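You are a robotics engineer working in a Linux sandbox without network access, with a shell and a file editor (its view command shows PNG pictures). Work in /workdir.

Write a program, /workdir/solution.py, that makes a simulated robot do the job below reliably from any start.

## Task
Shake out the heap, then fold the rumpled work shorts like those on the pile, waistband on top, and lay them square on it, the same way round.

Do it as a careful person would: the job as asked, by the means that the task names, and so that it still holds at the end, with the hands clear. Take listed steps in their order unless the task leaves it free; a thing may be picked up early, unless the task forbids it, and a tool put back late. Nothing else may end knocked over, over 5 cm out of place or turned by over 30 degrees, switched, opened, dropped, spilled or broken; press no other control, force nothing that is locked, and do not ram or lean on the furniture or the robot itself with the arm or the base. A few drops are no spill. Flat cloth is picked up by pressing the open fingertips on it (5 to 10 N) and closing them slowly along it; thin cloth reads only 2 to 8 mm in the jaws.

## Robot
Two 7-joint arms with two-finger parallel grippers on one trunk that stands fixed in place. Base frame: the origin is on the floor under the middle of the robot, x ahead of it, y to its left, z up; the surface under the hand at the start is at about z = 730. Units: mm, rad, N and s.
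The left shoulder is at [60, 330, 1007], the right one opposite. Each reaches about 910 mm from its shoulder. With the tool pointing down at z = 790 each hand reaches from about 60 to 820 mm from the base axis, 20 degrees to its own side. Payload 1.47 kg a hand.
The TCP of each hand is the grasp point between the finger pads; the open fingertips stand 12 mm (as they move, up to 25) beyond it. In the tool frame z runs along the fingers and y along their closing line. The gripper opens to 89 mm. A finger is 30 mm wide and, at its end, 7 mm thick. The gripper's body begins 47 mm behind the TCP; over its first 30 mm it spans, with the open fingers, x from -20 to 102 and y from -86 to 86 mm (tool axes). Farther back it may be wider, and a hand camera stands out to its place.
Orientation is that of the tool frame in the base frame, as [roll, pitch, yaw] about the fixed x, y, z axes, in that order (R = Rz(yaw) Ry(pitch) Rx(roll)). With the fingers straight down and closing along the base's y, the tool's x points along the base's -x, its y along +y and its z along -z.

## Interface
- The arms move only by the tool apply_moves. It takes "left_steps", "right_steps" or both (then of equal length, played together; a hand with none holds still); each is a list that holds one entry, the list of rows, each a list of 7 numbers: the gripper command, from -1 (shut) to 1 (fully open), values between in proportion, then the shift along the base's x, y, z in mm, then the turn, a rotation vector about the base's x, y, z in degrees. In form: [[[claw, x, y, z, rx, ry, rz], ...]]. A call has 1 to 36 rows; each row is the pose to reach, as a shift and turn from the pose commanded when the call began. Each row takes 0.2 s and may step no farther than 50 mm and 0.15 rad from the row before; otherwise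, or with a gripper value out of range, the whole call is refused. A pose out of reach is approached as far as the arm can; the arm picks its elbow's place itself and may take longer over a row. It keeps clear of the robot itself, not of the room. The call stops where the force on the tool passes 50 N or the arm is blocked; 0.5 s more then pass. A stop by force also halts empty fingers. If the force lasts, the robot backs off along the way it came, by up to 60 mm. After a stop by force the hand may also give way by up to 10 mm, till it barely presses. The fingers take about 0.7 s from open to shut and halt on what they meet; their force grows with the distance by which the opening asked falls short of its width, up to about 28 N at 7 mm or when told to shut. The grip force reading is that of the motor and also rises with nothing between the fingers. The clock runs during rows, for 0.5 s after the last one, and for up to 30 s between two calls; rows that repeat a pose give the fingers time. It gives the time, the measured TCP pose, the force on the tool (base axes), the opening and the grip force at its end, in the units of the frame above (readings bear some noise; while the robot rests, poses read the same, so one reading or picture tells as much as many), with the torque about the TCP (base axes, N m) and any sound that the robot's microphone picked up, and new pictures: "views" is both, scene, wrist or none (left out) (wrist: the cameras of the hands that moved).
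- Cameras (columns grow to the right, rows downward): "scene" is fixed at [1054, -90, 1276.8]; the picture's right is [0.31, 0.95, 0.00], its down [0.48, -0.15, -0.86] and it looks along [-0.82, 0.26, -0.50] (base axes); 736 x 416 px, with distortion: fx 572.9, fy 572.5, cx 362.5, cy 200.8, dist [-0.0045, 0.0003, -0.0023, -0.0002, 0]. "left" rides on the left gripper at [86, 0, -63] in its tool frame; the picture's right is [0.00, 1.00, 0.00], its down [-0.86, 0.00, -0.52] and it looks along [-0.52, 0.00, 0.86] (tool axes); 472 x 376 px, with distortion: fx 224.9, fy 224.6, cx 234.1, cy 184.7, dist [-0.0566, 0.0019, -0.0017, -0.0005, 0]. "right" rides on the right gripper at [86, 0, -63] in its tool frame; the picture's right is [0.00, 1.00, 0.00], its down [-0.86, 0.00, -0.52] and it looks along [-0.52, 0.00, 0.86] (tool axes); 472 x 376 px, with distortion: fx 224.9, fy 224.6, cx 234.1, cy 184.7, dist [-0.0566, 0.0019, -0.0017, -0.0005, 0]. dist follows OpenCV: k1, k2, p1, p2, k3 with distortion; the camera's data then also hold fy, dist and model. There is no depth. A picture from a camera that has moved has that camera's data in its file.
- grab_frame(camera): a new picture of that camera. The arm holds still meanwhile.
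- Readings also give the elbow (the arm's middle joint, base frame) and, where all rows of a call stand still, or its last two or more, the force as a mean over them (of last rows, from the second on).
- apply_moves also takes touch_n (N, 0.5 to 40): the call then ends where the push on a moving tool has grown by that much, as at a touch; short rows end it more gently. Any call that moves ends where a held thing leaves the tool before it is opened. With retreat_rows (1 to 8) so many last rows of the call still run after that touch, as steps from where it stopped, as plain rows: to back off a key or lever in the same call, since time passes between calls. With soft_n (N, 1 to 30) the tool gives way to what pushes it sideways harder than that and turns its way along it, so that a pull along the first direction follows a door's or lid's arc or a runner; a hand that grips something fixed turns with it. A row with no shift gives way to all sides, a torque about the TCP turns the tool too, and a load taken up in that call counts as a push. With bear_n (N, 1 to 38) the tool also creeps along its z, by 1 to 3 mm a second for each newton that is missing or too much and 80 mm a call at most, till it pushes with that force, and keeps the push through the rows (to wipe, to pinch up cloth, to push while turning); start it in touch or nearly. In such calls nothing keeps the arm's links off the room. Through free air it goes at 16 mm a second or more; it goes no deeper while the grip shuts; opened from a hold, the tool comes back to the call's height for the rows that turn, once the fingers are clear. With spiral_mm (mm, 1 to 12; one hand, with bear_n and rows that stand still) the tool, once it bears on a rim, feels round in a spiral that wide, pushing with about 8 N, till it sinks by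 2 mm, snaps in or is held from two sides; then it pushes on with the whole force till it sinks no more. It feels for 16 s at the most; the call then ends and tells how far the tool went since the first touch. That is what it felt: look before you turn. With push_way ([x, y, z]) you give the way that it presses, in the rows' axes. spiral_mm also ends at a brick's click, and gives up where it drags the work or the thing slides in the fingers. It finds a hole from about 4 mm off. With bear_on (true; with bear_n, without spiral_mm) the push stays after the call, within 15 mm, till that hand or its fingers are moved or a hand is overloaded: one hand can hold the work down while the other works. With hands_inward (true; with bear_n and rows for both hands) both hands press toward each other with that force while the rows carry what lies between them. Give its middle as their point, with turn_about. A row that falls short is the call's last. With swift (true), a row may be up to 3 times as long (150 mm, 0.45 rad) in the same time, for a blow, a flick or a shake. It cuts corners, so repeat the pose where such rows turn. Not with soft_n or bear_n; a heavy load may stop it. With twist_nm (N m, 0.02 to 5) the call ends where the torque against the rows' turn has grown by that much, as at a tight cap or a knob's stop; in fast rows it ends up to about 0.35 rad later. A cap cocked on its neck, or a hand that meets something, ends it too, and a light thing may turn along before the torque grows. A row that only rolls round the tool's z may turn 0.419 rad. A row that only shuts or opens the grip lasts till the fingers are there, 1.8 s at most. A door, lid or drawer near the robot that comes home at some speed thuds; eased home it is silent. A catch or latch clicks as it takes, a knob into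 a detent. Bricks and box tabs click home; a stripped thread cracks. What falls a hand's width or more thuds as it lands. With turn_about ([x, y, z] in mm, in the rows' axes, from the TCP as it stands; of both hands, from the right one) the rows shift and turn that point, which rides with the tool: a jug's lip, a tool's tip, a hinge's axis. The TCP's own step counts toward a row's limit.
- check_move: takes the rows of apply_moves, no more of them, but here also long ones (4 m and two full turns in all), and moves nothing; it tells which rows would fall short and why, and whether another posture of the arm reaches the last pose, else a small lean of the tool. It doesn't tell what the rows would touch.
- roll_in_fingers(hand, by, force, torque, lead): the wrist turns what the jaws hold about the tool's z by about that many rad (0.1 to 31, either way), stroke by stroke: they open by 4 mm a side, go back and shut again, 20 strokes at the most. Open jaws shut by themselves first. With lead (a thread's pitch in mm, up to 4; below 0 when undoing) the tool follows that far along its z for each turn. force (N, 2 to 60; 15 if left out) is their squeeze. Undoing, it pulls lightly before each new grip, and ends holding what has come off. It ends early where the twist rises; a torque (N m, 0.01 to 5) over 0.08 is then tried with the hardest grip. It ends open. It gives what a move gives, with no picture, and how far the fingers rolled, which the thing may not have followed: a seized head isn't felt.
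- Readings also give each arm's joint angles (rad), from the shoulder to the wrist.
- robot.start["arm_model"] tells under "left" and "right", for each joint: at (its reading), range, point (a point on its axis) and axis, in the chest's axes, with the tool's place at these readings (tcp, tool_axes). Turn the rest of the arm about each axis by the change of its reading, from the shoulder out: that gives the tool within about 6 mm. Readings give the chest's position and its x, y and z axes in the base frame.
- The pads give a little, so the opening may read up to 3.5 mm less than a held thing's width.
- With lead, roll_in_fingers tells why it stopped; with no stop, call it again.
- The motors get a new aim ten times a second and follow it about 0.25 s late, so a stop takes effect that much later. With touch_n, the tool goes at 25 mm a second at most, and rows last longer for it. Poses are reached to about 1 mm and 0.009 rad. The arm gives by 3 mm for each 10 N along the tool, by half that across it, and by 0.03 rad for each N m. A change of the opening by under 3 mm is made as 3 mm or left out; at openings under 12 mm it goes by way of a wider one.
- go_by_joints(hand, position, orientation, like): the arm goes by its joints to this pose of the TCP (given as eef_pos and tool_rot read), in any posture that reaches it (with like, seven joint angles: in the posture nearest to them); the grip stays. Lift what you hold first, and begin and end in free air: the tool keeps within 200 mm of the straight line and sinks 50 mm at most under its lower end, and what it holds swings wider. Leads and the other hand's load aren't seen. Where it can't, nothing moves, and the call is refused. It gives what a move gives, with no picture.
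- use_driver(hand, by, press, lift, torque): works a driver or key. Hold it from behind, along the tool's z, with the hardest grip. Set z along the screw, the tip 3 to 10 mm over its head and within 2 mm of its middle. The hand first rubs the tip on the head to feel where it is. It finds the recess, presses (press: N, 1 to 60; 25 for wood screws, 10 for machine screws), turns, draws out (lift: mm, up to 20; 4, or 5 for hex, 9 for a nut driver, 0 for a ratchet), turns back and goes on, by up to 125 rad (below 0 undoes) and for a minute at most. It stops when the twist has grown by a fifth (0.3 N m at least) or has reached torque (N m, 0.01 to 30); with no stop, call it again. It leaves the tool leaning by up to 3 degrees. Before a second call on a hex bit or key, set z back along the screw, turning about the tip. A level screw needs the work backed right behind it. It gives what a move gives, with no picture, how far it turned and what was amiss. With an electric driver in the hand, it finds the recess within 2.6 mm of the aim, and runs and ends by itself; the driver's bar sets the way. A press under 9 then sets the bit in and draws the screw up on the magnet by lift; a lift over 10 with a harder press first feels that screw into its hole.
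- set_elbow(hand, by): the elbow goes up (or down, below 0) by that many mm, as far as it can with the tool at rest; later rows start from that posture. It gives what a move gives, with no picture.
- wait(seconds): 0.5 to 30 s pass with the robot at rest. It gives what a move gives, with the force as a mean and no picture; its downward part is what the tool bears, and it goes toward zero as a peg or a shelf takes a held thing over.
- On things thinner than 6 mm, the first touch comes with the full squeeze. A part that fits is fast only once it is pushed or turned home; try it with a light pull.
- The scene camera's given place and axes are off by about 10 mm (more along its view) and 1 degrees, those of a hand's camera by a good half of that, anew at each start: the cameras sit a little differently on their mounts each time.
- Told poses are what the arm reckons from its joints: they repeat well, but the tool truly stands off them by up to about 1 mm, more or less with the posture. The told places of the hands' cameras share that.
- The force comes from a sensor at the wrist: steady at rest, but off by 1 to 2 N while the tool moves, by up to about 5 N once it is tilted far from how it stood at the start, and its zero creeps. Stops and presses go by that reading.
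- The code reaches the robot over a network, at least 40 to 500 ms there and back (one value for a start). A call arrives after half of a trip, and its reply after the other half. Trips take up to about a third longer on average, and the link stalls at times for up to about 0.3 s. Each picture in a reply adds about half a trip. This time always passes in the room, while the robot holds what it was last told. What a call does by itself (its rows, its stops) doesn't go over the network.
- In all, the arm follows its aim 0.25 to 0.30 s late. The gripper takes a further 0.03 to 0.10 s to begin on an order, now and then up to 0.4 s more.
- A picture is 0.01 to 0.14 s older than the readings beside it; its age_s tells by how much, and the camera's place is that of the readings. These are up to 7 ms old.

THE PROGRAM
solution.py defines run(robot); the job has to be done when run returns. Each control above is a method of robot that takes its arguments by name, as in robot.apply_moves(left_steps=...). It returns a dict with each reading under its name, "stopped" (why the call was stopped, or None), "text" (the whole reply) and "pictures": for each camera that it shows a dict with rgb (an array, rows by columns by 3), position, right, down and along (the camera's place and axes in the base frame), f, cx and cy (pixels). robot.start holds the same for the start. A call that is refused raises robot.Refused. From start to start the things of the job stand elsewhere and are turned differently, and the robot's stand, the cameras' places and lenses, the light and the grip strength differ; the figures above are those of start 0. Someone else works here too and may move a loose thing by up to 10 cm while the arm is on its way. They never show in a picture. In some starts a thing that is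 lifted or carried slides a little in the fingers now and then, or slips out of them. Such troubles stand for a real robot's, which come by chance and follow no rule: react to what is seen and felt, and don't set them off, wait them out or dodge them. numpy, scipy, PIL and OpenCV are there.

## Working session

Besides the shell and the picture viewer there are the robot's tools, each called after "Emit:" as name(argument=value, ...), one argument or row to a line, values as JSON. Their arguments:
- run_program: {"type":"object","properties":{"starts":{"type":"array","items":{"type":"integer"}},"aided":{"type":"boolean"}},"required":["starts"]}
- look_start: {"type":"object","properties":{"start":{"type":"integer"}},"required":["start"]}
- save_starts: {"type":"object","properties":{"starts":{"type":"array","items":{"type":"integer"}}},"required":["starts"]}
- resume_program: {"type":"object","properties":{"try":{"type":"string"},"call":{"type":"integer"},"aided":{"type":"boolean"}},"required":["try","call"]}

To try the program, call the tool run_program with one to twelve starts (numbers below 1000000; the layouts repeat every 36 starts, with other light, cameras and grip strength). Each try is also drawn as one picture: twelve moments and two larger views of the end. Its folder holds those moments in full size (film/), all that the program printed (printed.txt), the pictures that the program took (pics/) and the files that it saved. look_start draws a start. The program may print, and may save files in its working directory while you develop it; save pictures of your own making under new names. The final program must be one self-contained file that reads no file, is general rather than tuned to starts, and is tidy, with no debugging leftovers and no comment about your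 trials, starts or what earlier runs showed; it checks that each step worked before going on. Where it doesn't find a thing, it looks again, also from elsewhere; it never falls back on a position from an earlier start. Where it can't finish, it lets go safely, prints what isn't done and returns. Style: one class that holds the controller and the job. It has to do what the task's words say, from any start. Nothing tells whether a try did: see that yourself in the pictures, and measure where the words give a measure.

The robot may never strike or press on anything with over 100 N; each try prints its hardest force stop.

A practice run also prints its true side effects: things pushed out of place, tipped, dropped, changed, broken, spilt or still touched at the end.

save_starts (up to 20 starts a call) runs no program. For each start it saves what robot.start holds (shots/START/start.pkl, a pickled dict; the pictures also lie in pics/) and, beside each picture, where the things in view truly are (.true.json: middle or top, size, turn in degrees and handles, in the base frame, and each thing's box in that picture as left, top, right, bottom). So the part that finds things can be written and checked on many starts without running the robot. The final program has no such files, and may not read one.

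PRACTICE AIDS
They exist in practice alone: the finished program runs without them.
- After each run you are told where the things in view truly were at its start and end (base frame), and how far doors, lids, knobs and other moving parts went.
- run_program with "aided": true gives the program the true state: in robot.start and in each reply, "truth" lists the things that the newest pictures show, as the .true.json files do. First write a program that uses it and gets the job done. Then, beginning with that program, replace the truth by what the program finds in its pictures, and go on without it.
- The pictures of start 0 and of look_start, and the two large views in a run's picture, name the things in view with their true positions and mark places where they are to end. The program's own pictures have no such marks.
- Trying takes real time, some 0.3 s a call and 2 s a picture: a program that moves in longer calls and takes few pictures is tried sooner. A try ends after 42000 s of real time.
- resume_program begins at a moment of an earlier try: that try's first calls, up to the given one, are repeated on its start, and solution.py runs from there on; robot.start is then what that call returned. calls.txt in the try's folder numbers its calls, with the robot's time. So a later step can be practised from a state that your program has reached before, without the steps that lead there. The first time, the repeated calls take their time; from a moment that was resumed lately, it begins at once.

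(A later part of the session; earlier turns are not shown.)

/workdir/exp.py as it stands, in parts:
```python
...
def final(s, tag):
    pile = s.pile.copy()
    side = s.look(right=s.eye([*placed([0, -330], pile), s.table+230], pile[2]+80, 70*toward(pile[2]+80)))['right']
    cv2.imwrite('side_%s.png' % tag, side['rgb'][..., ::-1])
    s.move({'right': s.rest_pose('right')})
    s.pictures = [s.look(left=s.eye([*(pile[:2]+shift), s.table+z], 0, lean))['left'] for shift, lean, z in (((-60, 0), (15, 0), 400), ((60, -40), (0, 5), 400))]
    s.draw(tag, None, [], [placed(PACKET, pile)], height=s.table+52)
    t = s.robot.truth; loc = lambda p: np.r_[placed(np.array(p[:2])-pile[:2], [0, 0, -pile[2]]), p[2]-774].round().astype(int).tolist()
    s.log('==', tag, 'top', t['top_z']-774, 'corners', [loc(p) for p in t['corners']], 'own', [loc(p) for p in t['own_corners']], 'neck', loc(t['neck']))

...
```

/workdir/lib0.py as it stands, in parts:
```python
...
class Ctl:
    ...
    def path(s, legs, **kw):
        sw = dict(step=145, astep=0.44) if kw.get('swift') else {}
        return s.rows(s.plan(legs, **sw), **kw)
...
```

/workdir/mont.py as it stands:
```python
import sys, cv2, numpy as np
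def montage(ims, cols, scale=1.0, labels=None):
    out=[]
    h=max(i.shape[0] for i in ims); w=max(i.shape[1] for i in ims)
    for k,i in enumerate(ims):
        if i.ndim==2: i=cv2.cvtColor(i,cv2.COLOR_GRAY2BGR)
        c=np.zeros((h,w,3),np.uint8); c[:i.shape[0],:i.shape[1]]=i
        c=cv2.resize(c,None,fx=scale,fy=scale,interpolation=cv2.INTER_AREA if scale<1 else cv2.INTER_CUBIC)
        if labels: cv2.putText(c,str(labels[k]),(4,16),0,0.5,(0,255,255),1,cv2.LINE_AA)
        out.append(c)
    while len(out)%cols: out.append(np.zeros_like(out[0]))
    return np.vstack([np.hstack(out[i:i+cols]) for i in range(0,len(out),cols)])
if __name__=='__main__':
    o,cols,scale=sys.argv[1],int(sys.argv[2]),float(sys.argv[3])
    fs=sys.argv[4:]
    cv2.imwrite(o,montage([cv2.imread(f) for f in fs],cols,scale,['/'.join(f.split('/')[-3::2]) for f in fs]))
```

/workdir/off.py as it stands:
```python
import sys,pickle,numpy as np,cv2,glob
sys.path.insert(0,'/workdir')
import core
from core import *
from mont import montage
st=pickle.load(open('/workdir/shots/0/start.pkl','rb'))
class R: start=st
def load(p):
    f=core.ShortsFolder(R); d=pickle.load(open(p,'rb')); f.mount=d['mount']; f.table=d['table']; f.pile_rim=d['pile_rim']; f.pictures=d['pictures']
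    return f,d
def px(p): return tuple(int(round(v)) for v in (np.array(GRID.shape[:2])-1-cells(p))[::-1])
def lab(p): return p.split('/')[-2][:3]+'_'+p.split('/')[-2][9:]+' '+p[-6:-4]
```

View /workdir/tmp/a.png

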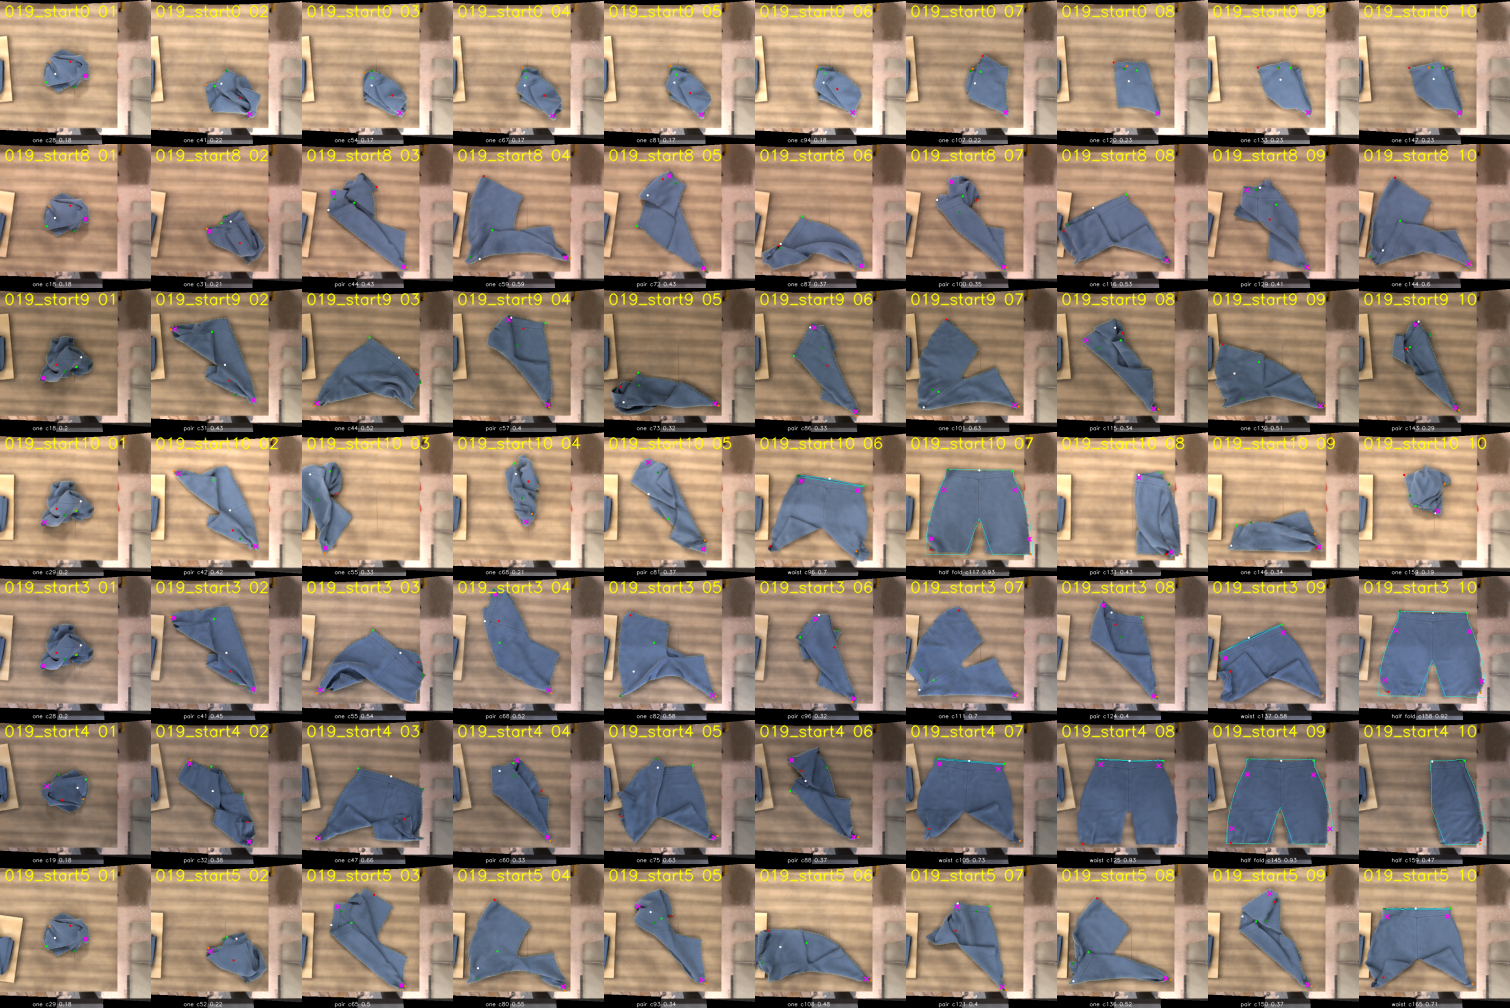

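```bash
cd /workdir && cat > tmp/v3.py <<'E'
import sys; sys.path.insert(0,'/workdir')
from off import *
ims=[];L=[]
for a in sys.argv[2:]:
    r,s,k=a.split('_'); p='runs/0%s_start%s/top_%02d.pkl'%(r,s,int(k)); d=pickle.load(open(p,'rb')); im=cv2.imread(p[:-3]+'png')
    t=d['truth']
    for q,n,c in zip(t['own_corners'],('H','H','W','W'),[(0,0,255),(0,160,255),(0,255,0),(0,200,0)]):
        cv2.circle(im,px(q),7,c,2); cv2.putText(im,n+str(int(q[2]-730)),tuple(np.add(px(q),(8,-6)).tolist()),0,0.45,c,1,cv2.LINE_AA)
    ims.append(im[60:420,200:570]); L.append(a)
cols=int(sys.argv[1]); cv2.imwrite('tmp/a.png',montage(ims,cols,min(1,1500/cols/370),L))
E
python3 tmp/v3.py 5 19_8_3 19_8_5 19_8_7 19_8_9 19_9_4 19_9_6 19_9_8 19_3_4 19_3_6 19_3_8 19_4_2 19_4_4 19_4_6 19_5_3 19_5_5
```

```text
(no output)
```

View /workdir/tmp/a.png

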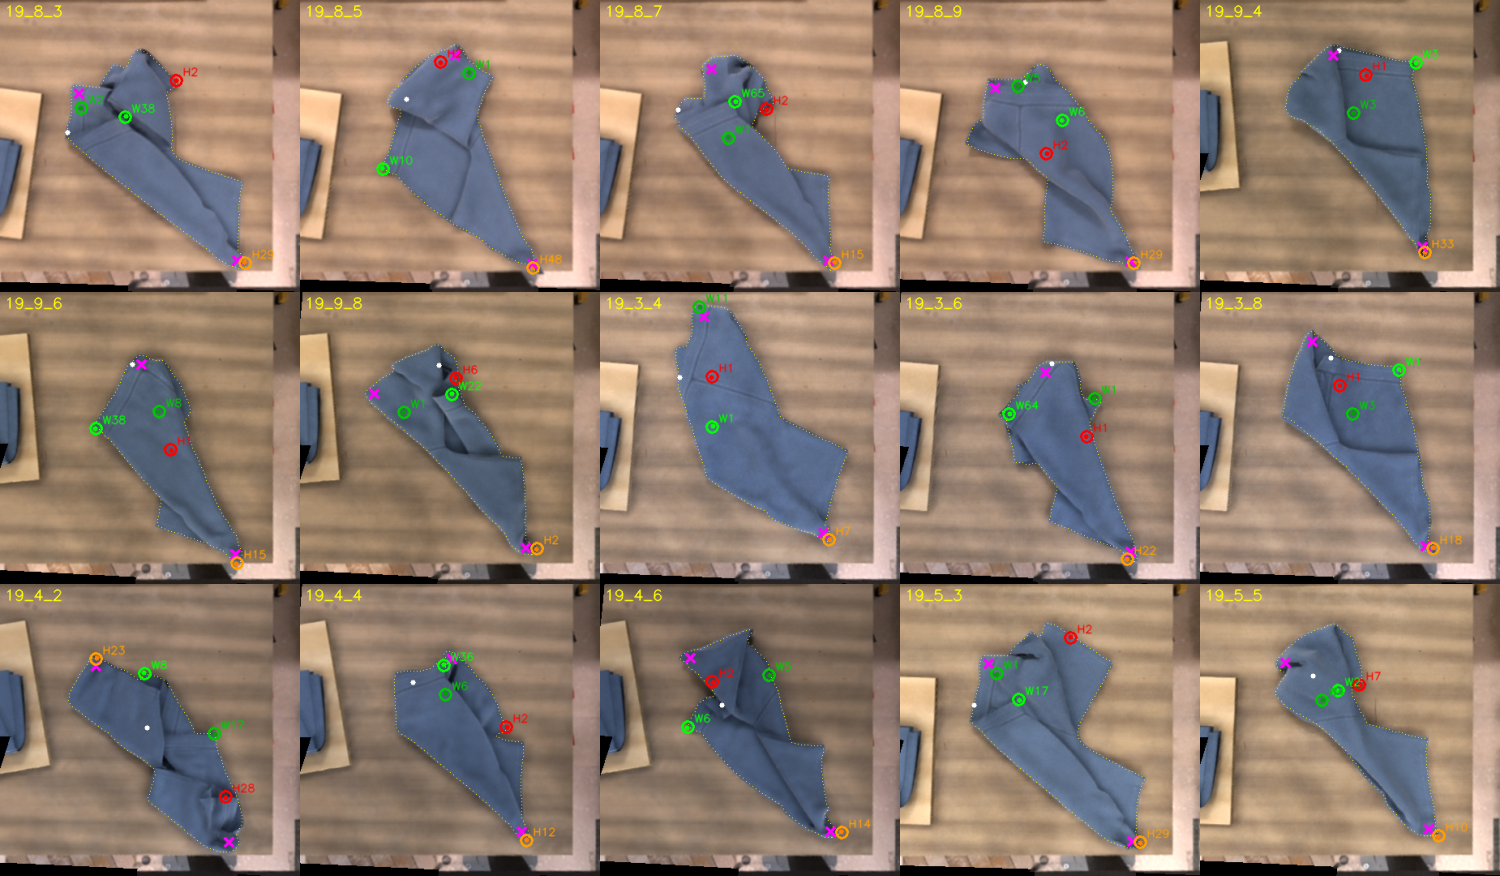

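```bash
cd /workdir && wc -l core.py dev.py exp.py && ls runs | tail -20
```

```text
  911 core.py
   61 dev.py
   58 exp.py
 1030 total
017_start5
017_start6
017_start8
017_start9
018_start1
018_start3
018_start4
018_start8
019_start0
019_start1
019_start10
019_start11
019_start2
019_start3
019_start4
019_start5
019_start6
019_start7
019_start8
019_start9
```

```bash
cd /workdir && sed -n 1,420p core.py
```

```text
"""Shakes out a heap of shorts, folds them like those on the pile and lays them on it."""
import cv2
import numpy as np
from scipy import ndimage
from scipy.optimize import least_squares
from scipy.spatial.transform import Rotation

HANDS = ("left", "right")
SIDES = (("left", 1), ("right", -1))
CRAMPED = {"left": 240.0, "right": 340.0}     # least mm from shoulder to wrist; nearer, the elbow swings out
DOWN = np.diag([1.0, -1.0, -1.0])
CELL = 2.0                                    # mm per cell of the map of the table
MAP_X, MAP_Y = np.arange(140, 1020, CELL), np.arange(-260, 1000, CELL)
GRID = np.stack(np.meshgrid(MAP_X, MAP_Y, indexing="ij"), -1)
OPEN, SHUT = 1.0, -1.0
TABLE_NEAR = 225.0
BOARD_HALF, BOARD_TOP, PILE_TOP = 180.0, 12.0, 44.0
HOLD_AT, HOLD_WIDTH = 245.0, 264.0            # mm from the waist's edge to the grips at the cross fold; width there
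# Outlines in mm. HALF and FLAT: x from the waist's edge (0) to the hems, y from the centre line.
HALF = np.array([(0, 0), (0, 190), (-40, 191), (-70, 205), (-150, 240), (-270, 278), (-370, 293), (-470, 297),
                 (-470, 75), (-268, 0)], float) * [1, -1]
FLAT = np.vstack([HALF[1:], HALF[-2:0:-1] * [1, -1]])
# PACKET: from the middle of folded shorts, x toward the waistband and y toward the centre fold.
PACKET = np.array([(135, 153), (133, -35), (93, -37), (64, -53), (64, -129), (52, -131), (52, -146), (-25, -142),
                   (-105, -129), (-133, -116), (-133, 153)], float)


class Unfinished(Exception):
    pass


def unit(v):
    v = np.asarray(v, float)
    return v / max(np.linalg.norm(v), 1e-9)


def heading(v):
    return float(np.degrees(np.arctan2(v[1], v[0])))


def toward(angle):
    return np.array([np.cos(np.radians(angle)), np.sin(np.radians(angle))])


def wrap(angle, period=360.0):
    return (angle + period / 2) % period - period / 2


def cells(points):
    """Row and column in the map of points on the table."""
    return (np.asarray(points, float)[..., :2] - GRID[0, 0]) / CELL


def fill(polygon):
    mask = np.zeros(GRID.shape[:2], np.uint8)
    cv2.fillPoly(mask, [np.round(cells(polygon)[:, ::-1] * 16).astype(np.int32)], 1, shift=4)
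    return mask > 0


def outline(mask):
    rims = cv2.findContours(mask.astype(np.uint8), cv2.RETR_EXTERNAL, cv2.CHAIN_APPROX_NONE)[0]
    return max(rims, key=len)[:, 0, ::-1] * CELL + GRID[0, 0]


def placed(points, place):
    """Points of an outline on the table; place is [x, y, turn in degrees]."""
    c, s = toward(place[2])
    return np.asarray(points, float) @ [[c, s], [-s, c]] + place[:2]


def spaced(polygon, step):
    polygon = np.vstack([polygon, polygon[:1]])
    way = np.r_[0, np.cumsum(np.linalg.norm(np.diff(polygon, axis=0), axis=1))]
    return np.column_stack([np.interp(np.arange(0, way[-1], step), way, c) for c in polygon.T])


def distance_to(mask):
    """A function that gives how far points lie outside a silhouette (below 0 inside)."""
    field = (ndimage.distance_transform_edt(~mask) - ndimage.distance_transform_edt(mask)) * CELL
    field -= np.sign(field) * CELL / 2
    return lambda points: ndimage.map_coordinates(field, cells(np.atleast_2d(points)).T, order=1, mode="nearest")


def fit(shape, mask, turns, edge=-np.inf):
    """Lays an outline on a silhouette; returns its place and how far its points on the table lie outside."""
    points, distance, middle = spaced(shape, 10), distance_to(mask), GRID[mask].mean(0)
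    tries = []
    for turn in turns:
        place = np.r_[middle - placed(points.mean(0), [0, 0, turn]), turn]
        for _ in range(3):
            kept = points[placed(points, place)[:, 1] > edge + 12]
            result = least_squares(lambda p: distance(placed(kept, p)), place,
                                   loss="cauchy", f_scale=5, x_scale=[1, 1, 0.25])
            place = result.x
        tries.append(result)
    best = min(tries, key=lambda result: result.cost)
    return best.x, best.fun


def smooth_rim(mask, step=4.0):
    """Evenly spaced points counter-clockwise round a silhouette."""
    rim = ndimage.gaussian_filter1d(outline(mask), 1.5, axis=0, mode="wrap")
    if cv2.contourArea(rim.astype(np.float32), True) < 0:
        rim = rim[::-1]
    return spaced(rim, step)


def bends(rim, reach=7):
    """How sharply a rim turns at each point (degrees, convex above 0), and the way out there."""
    before, after = rim - np.roll(rim, reach, 0), np.roll(rim, -reach, 0) - rim
    first = np.degrees(np.arctan2(before[:, 1], before[:, 0]))
    turn = wrap(np.degrees(np.arctan2(after[:, 1], after[:, 0])) - first)
    return turn, toward(first + turn / 2 - 90).T


def way_through(mask, a, b):
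    """The length of the shortest way between two points that stays in a silhouette, with one bend at the most."""
    distance = distance_to(mask)
    via = np.vstack([a, smooth_rim(mask, 10)])
    parts = np.linspace(0, 1, 30)[:, None, None]
    ways = np.concatenate([end + (via - end) * parts for end in (a, b)])
    outside = distance(ways.reshape(-1, 2)).reshape(-1, len(via)).max(0)
    lengths = np.linalg.norm(via - a, axis=1) + np.linalg.norm(via - b, axis=1)
    return lengths[np.argmin(lengths + 10 * np.maximum(outside, 8))]


class ShortsFolder:
    def __init__(self, robot):
        self.robot = robot
        self.reading = robot.start
        self.model = robot.start["arm_model"]
        self.shoulder = {h: np.add(self.model[h]["point"][0], robot.start["chest position"]) for h in HANDS}
        self.table = 730.0
        self.edge = None
        self.mount = {h: np.zeros(6) for h in HANDS}
        self.pose = {h: np.r_[self.measured(h), OPEN] for h in HANDS}
        self.pile = None
        self.pile_rim = None
        self.held = []

    # ---- Motion. A pose is [x, y, z, yaw, lean x, lean y, grip], its angles in degrees. ----

    @staticmethod
    def rotation(pose):
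        lean = Rotation.from_rotvec([-pose[5], pose[4], 0], degrees=True).inv()
        return (lean * Rotation.from_euler("z", pose[3], degrees=True)).as_matrix() @ DOWN

    def measured(self, hand):
        place = np.array(self.reading[hand + "_eef_pos"], float)
        axes = Rotation.from_euler("xyz", self.reading[hand + "_tool_rot"]).as_matrix()
        lean = unit(axes[:2, 2]) * np.degrees(np.arccos(np.clip(-axes[2, 2], -1, 1)))
        upright = self.rotation(np.r_[place, 0, lean]).T @ axes
        roll = np.degrees(self.reading[hand + "_joint angles"][6]) * (1 if hand == "left" else -1)
        guess = heading(place - self.shoulder[hand]) + roll
        return np.r_[place, guess + wrap(-heading(upright[:, 0]) - guess), lean]

    def wrist_of(self, hand, pose):
        along = self.rotation(pose)[:, 2]
        out = unit(np.r_[(pose[:3] - self.shoulder[hand])[:2], 0])
        return pose[:3] - 247 * along - 76 * unit(np.cross(np.cross(out, [0, 0, 1]), along))

    def stretch_of(self, hand, pose):
        return np.linalg.norm(self.wrist_of(hand, pose) - self.shoulder[hand])

    def clearance(self, poses):
        """The least gap between the two arms, each taken as a chain of balls."""
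        balls = []
        for hand, pose in poses.items():
            shoulder, wrist, axes = self.shoulder[hand], self.wrist_of(hand, pose), self.rotation(pose)
            span, way = min(np.linalg.norm(wrist - shoulder), 648), unit(wrist - shoulder)
            ahead = (298 ** 2 - 351 ** 2 + span ** 2) / (2 * span)
            elbow = shoulder + ahead * way + np.sqrt(298 ** 2 - ahead ** 2) * unit([0, 0, 1] - way[2] * way)
            chain = np.vstack([np.linspace(a, b, 6) for a, b in (
                (shoulder, elbow), (elbow, wrist), (pose[:3] - 247 * axes[:, 2], pose[:3] - 120 * axes[:, 2]))])
            hand_balls = pose[:3] + np.array([(0, 45, -65), (0, -45, -65), (100, 0, -75)]) @ axes.T
            balls.append((np.vstack([chain, hand_balls]), np.r_[np.full(len(chain), 50), 38, 38, 38]))
        (a, size_a), (b, size_b) = balls
        return (np.linalg.norm(a[:, None] - b, axis=2) - size_a[:, None] - size_b).min()

    def at(self, hand, place, yaw=None, grip=None, way=None):
        """A pose that leans (along way, else along the arm) no more than the arm needs to reach it with ease."""
        now = self.pose[hand]
        pose = np.r_[place, now[3] if yaw is None else yaw, 0, 0, now[6] if grip is None else grip]
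        out = unit((pose[:3] - self.shoulder[hand])[:2]) if way is None else way
        options = []
        for lean in np.arange(-30, 1, 2.0) if self.stretch_of(hand, pose) < CRAMPED[hand] else np.arange(0, 92, 2.0):
            pose[4:6] = lean * out
            span = self.stretch_of(hand, pose)
            options.append((max(span - 615, 0) + max(CRAMPED[hand] - span, 0) + 0.3 * abs(lean), lean))
        pose[4:6] = min(options)[1] * out
        return pose

    def play(self, rows, **options):
        """Plays equally long lists of poses, one for each hand that moves."""
        views = options.pop("views", "none")
        count = len(next(iter(rows.values())))
        for first in range(0, count, 36):
            steps = {}
            for hand, poses in rows.items():
                start, back = self.pose[hand], self.rotation(self.pose[hand]).T
                steps[hand + "_steps"] = [[
                    [float(np.clip(p[6], -1, 1)), *(p[:3] - start[:3]).tolist(),
                     *Rotation.from_matrix(self.rotation(p) @ back).as_rotvec(degrees=True).tolist()]
                    for p in poses[first:first + 36]]]
            self.reading = self.robot.apply_moves(**steps, **options,
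                                                  views=views if first + 36 >= count else "none")
            cut = bool(self.reading["stopped"]) or "out of reach" in self.reading["text"]
            for hand, poses in rows.items():
                self.pose[hand] = poses[first:first + 36][-1].copy()
                real = self.measured(hand)
                if cut or "bear_n" in options or np.linalg.norm(real[:3] - self.pose[hand][:3]) > 8:
                    self.pose[hand][:6] = real
            if "right" in rows and self.reading["right_elbow"][1] < -440:
                self.reading = dict(self.robot.set_elbow(hand="right", by=300), pictures=self.reading.get("pictures"))
            if cut:
                return False
        return True

    def move(self, *legs, step=48.0, **options):
        """Goes through legs {hand: pose, "rows": least number of rows} on straight lines."""
        turn = 25.0 if options.get("swift") else 8.0
        now = {h: self.pose[h] for h in HANDS if any(h in leg for leg in legs)}
        rows = {h: [] for h in now}
        for leg in legs:
            change = {h: leg.get(h, now[h]) - now[h] for h in now}
            count = max(max(np.linalg.norm(d[:3]) / leg.get("step", step),
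                            (abs(d[3]) + np.linalg.norm(d[4:6])) / turn) for d in change.values())
            count = max(int(np.ceil(count)), leg.get("rows", 1))
            for h in now:
                rows[h] += [now[h] + change[h] * (i + 1) / count for i in range(count)]
                now[h] = now[h] + change[h]
        return self.play(rows, **options)

    def shifted(self, hand, by=(0, 0, 0), grip=None):
        pose = self.pose[hand].copy()
        pose[:3] += by
        if grip is not None:
            pose[6] = grip
        return pose

    def rest_pose(self, hand):
        return self.at(hand, [480, 480, 1100] if hand == "left" else [480, -260, 1050], 0, OPEN)

    def straighten(self, hand):
        """Brings the elbow into the upright plane of the arm."""
        pose = self.pose[hand]
        side = 1 if hand == "left" else -1
        bearing = heading(pose[:3] - self.shoulder[hand])
        like = list(self.reading[hand + "_joint angles"])
        if abs(like[2]) < 0.35:
            return
        like[0], like[2], like[4] = -side * np.radians(bearing), 0.0, 0.0
        like[6] = side * np.radians(pose[3] - bearing)
        try:
            self.reading = self.robot.go_by_joints(
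                hand=hand, position=pose[:3].tolist(), like=[float(q) for q in like],
                orientation=Rotation.from_matrix(self.rotation(pose)).as_euler("xyz").tolist())
        except self.robot.Refused:
            return
        self.pose[hand][:6] = self.measured(hand)

    def rest(self):
        self.move({h: self.rest_pose(h) for h in HANDS})
        for hand in HANDS:
            self.straighten(hand)

    # ---- Cameras ----

    def eye(self, place, yaw=0.0, lean=(25, 0)):
        """The pose that puts the hand's camera at this place."""
        pose = np.r_[place, yaw, lean, OPEN]
        pose[:3] -= self.rotation(pose) @ [86, 0, -63]
        return pose

    def look(self, **poses):
        self.move(poses, {"rows": 2}, views="wrist")
        pictures = self.reading["pictures"]
        return {h: dict(pictures[h] if h in pictures else self.robot.grab_frame(camera=h)["pictures"][h], hand=h)
                for h in poses}

    def frame(self, picture, mount=None):
        """The camera's true place and axes."""
        mount = self.mount[picture["hand"]] if mount is None else mount
        axes = np.column_stack([picture["right"], picture["down"], picture["along"]])
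        return picture["position"] + axes @ mount[:3], axes @ Rotation.from_rotvec(mount[3:] / 1000).as_matrix()

    def project(self, picture, points):
        place, axes = self.frame(picture)
        local = (points - place) @ axes
        x, y = np.moveaxis(local[..., :2] / np.maximum(local[..., 2:], 1), -1, 0)
        k1, k2, p1, p2, k3 = picture["dist"]
        r2 = np.minimum(x * x + y * y, 4)
        gain = 1 + r2 * (k1 + r2 * (k2 + r2 * k3))
        u = picture["f"] * (x * gain + 2 * p1 * x * y + p2 * (r2 + 2 * x * x)) + picture["cx"]
        v = picture["fy"] * (y * gain + p1 * (r2 + 2 * y * y) + 2 * p2 * x * y) + picture["cy"]
        return u.astype(np.float32), v.astype(np.float32)

    @staticmethod
    def clear_of_fingers(picture):
        height, width = picture["rgb"].shape[:2]
        mask = np.zeros((height, width), np.uint8)
        mask[2:int(0.53 * height), 2:-2] = 255
        mask[2:int(0.86 * height), int(0.39 * width):int(0.61 * width)] = 255
        return mask

    def calibrate(self, pictures):
        """Finds how a camera sits on its mount from features seen in several of its pictures.

        Returns the places of those features."""
        sift, found = cv2.SIFT_create(contrastThreshold=0.008), []
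        for pic in pictures:
            grey = cv2.createCLAHE(2.0, (4, 4)).apply(cv2.cvtColor(pic["rgb"], cv2.COLOR_RGB2GRAY))
            keys, marks = sift.detectAndCompute(grey, self.clear_of_fingers(pic))
            lens = np.array([[pic["f"], 0, pic["cx"]], [0, pic["fy"], pic["cy"]], [0, 0, 1]])
            flat = cv2.undistortPoints(np.array([[k.pt] for k in keys]), lens, np.array(pic["dist"], float))
            found.append((np.c_[flat[:, 0], np.ones(len(keys))], marks))
        pairs = np.array([(i, j, *found[i][0][a.queryIdx], *found[j][0][a.trainIdx])
                          for i in range(len(found)) for j in range(i)
                          for a, b in cv2.BFMatcher().knnMatch(found[i][1], found[j][1], k=2)
                          if a.distance < 0.8 * b.distance])

        def cross(mount, pairs):
            places, axes = map(np.array, zip(*(self.frame(pic, mount) for pic in pictures)))
            i, j = pairs[:, :2].astype(int).T
            a, b = np.einsum("nij,nj->ni", axes[i], pairs[:, 2:5]), np.einsum("nij,nj->ni", axes[j], pairs[:, 5:])
            normal, base = np.cross(a, b), places[j] - places[i]
            size = (normal ** 2).sum(1) + 1e-12
            far_a, far_b = ((np.cross(base, d) * normal).sum(1) / size for d in (b, a))
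            miss = (base * normal).sum(1) / np.sqrt(size) / np.hypot(far_a, far_b) * pictures[0]["f"]
            return miss, places[i] + a * far_a[:, None], np.minimum(far_a, far_b)

        mount = np.zeros(6)
        for limit in (12, 3, 1.2):
            miss, points, far = cross(mount, pairs)
            good = (abs(miss) < limit) & (far > 150) & (points[:, 2] > -100)
            mount = least_squares(lambda m: np.r_[cross(m, pairs[good])[0], m / 20], mount,
                                  loss="cauchy", f_scale=limit / 3).x
        self.mount[pictures[0]["hand"]] = mount
        return cross(mount, pairs[good])[1]

    def top_view(self, picture, height):
        """The picture's colours on a level plane over the map, and where it shows them."""
        u, v = self.project(picture, np.dstack([GRID, np.full(GRID.shape[:2], height)]))
        colour = cv2.remap(picture["rgb"].astype(np.float32), u, v, cv2.INTER_LINEAR)
        return colour, cv2.remap(self.clear_of_fingers(picture), u, v, cv2.INTER_NEAREST) > 0

    @staticmethod
    def blueness(colour):
        return np.log((colour[..., 2] + 6) / (colour[..., 0] + 6))

    def cloth_map(self, pictures, height, skip_pile=True):
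        """Where every picture that shows a cell shows cloth, and where any shows the cell at all."""
        least = np.full(GRID.shape[:2], np.inf)
        for pic in pictures:
            colour, shown = self.top_view(pic, height)
            if skip_pile and self.pile_rim is not None:
                place = self.frame(pic)[0]
                shadow = np.vstack([place[:2] + (self.pile_rim - place[:2]) * (place[2] - height) / (place[2] - z)
                                    for z in (self.table + 10, self.table + 48)])
                hull = cv2.convexHull(shadow.astype(np.float32))[:, 0]
                shown &= ~ndimage.binary_dilation(fill(hull), iterations=3)
            value = self.blueness(cv2.GaussianBlur(colour, (0, 0), 0.8)) - self.blue_level(pic)
            least = np.where(shown, np.minimum(least, value), least)
        seen = np.isfinite(least)
        return ndimage.binary_opening(seen & (least > 0), iterations=2), seen

    def blue_level(self, picture):
        """The blueness that parts the cloth from the wood in this picture."""
        colour, shown = self.top_view(picture, self.table)
        values = self.blueness(colour)[shown & (GRID[..., 0] > 240) & (GRID[..., 1] > -60)]
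        wood, cloth = np.percentile(values, [10, 99])
        for _ in range(3):
            middle = (wood + cloth) / 2
            wood, cloth = np.median(values[values <= middle]), np.median(values[values >= middle])
        return wood + max(0.6 * (cloth - wood), 0.4)

    @staticmethod
    def blobs(mask, least=4000):
        labels, count = ndimage.label(mask)
        parts = [labels == i + 1 for i in range(count)]
        parts = [ndimage.binary_fill_holes(p) for p in parts if p.sum() * CELL ** 2 > least]
        return sorted(parts, key=np.sum, reverse=True)

    def get_bearings(self):
        """Calibrates both hand cameras and finds the table's height and the pile."""
        self.move({h: self.at(h, [self.pose[h][0], 400 if h == "left" else -180, 1080]) for h in HANDS})
        self.rest()
        views = [self.look(left=self.eye(*a), right=self.eye(*b)) for a, b in (
            (([560, 620, 1180], 0, (25, 0)), ([560, -20, 1180], 20, (18, 15))),
            (([540, 640, 1100], 60, (20, 5)), ([540, -20, 1100], 80, (10, 25))),
            (([620, 440, 1150], -60, (10, -10)), ([580, -20, 1130], -30, (12, 5))),
            (([700, 520, 1100], 0, (0, 5)), ([680, -80, 1100], 20, (-5, 20))),
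            (([580, 380, 1200], -10, (35, 5)), ([580, -150, 1150], 30, (25, 30))))]
        points = np.vstack([self.calibrate([v[h] for v in views]) for h in HANDS])
        near = points[(points[:, 0] > 260) & (points[:, 1] > -50) & (abs(points[:, 2] - self.table) < 25), 2]
        self.table = float(max(near, key=lambda z: (abs(near - z) < 3).sum()))
        self.table = float(np.median(near[abs(near - self.table) < 4]))
        self.rest()
        self.find_pile()

    def find_pile(self):
        """Finds where the folded shorts lie and how they are turned."""
        self.pile_rim = None
        middle = np.array([540.0, 620.0]) if self.pile is None else self.pile[:2]
        self.pictures = [self.look(left=self.eye([*(middle + shift), self.table + 450], 0, lean))["left"]
                         for shift, lean in (((0, 40), (22, 0)), ((110, -60), (8, 10)))]
        parts = self.blobs(self.cloth_map(self.pictures, self.table + 38)[0], 30000)
        if not parts:
            raise Unfinished("the pile is not to be seen")
        mask = max(parts, key=lambda part: GRID[part][:, 1].mean())
        self.pile, misfit = fit(PACKET, mask, range(-45, 46, 15))
        self.pile_rim = placed(PACKET, self.pile)
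        return mask, misfit

    def floor(self, point):
        """The height of what lies under the cloth at this point: table, board or pile."""
        u, v = placed(point - self.pile[:2], [0, 0, -self.pile[2]])
        if abs(u) < 160 and abs(v) < 180:
            return self.table + PILE_TOP
        return self.table + (BOARD_TOP if max(abs(u - 4), abs(v - 5)) < BOARD_HALF + 35 else 0)
```

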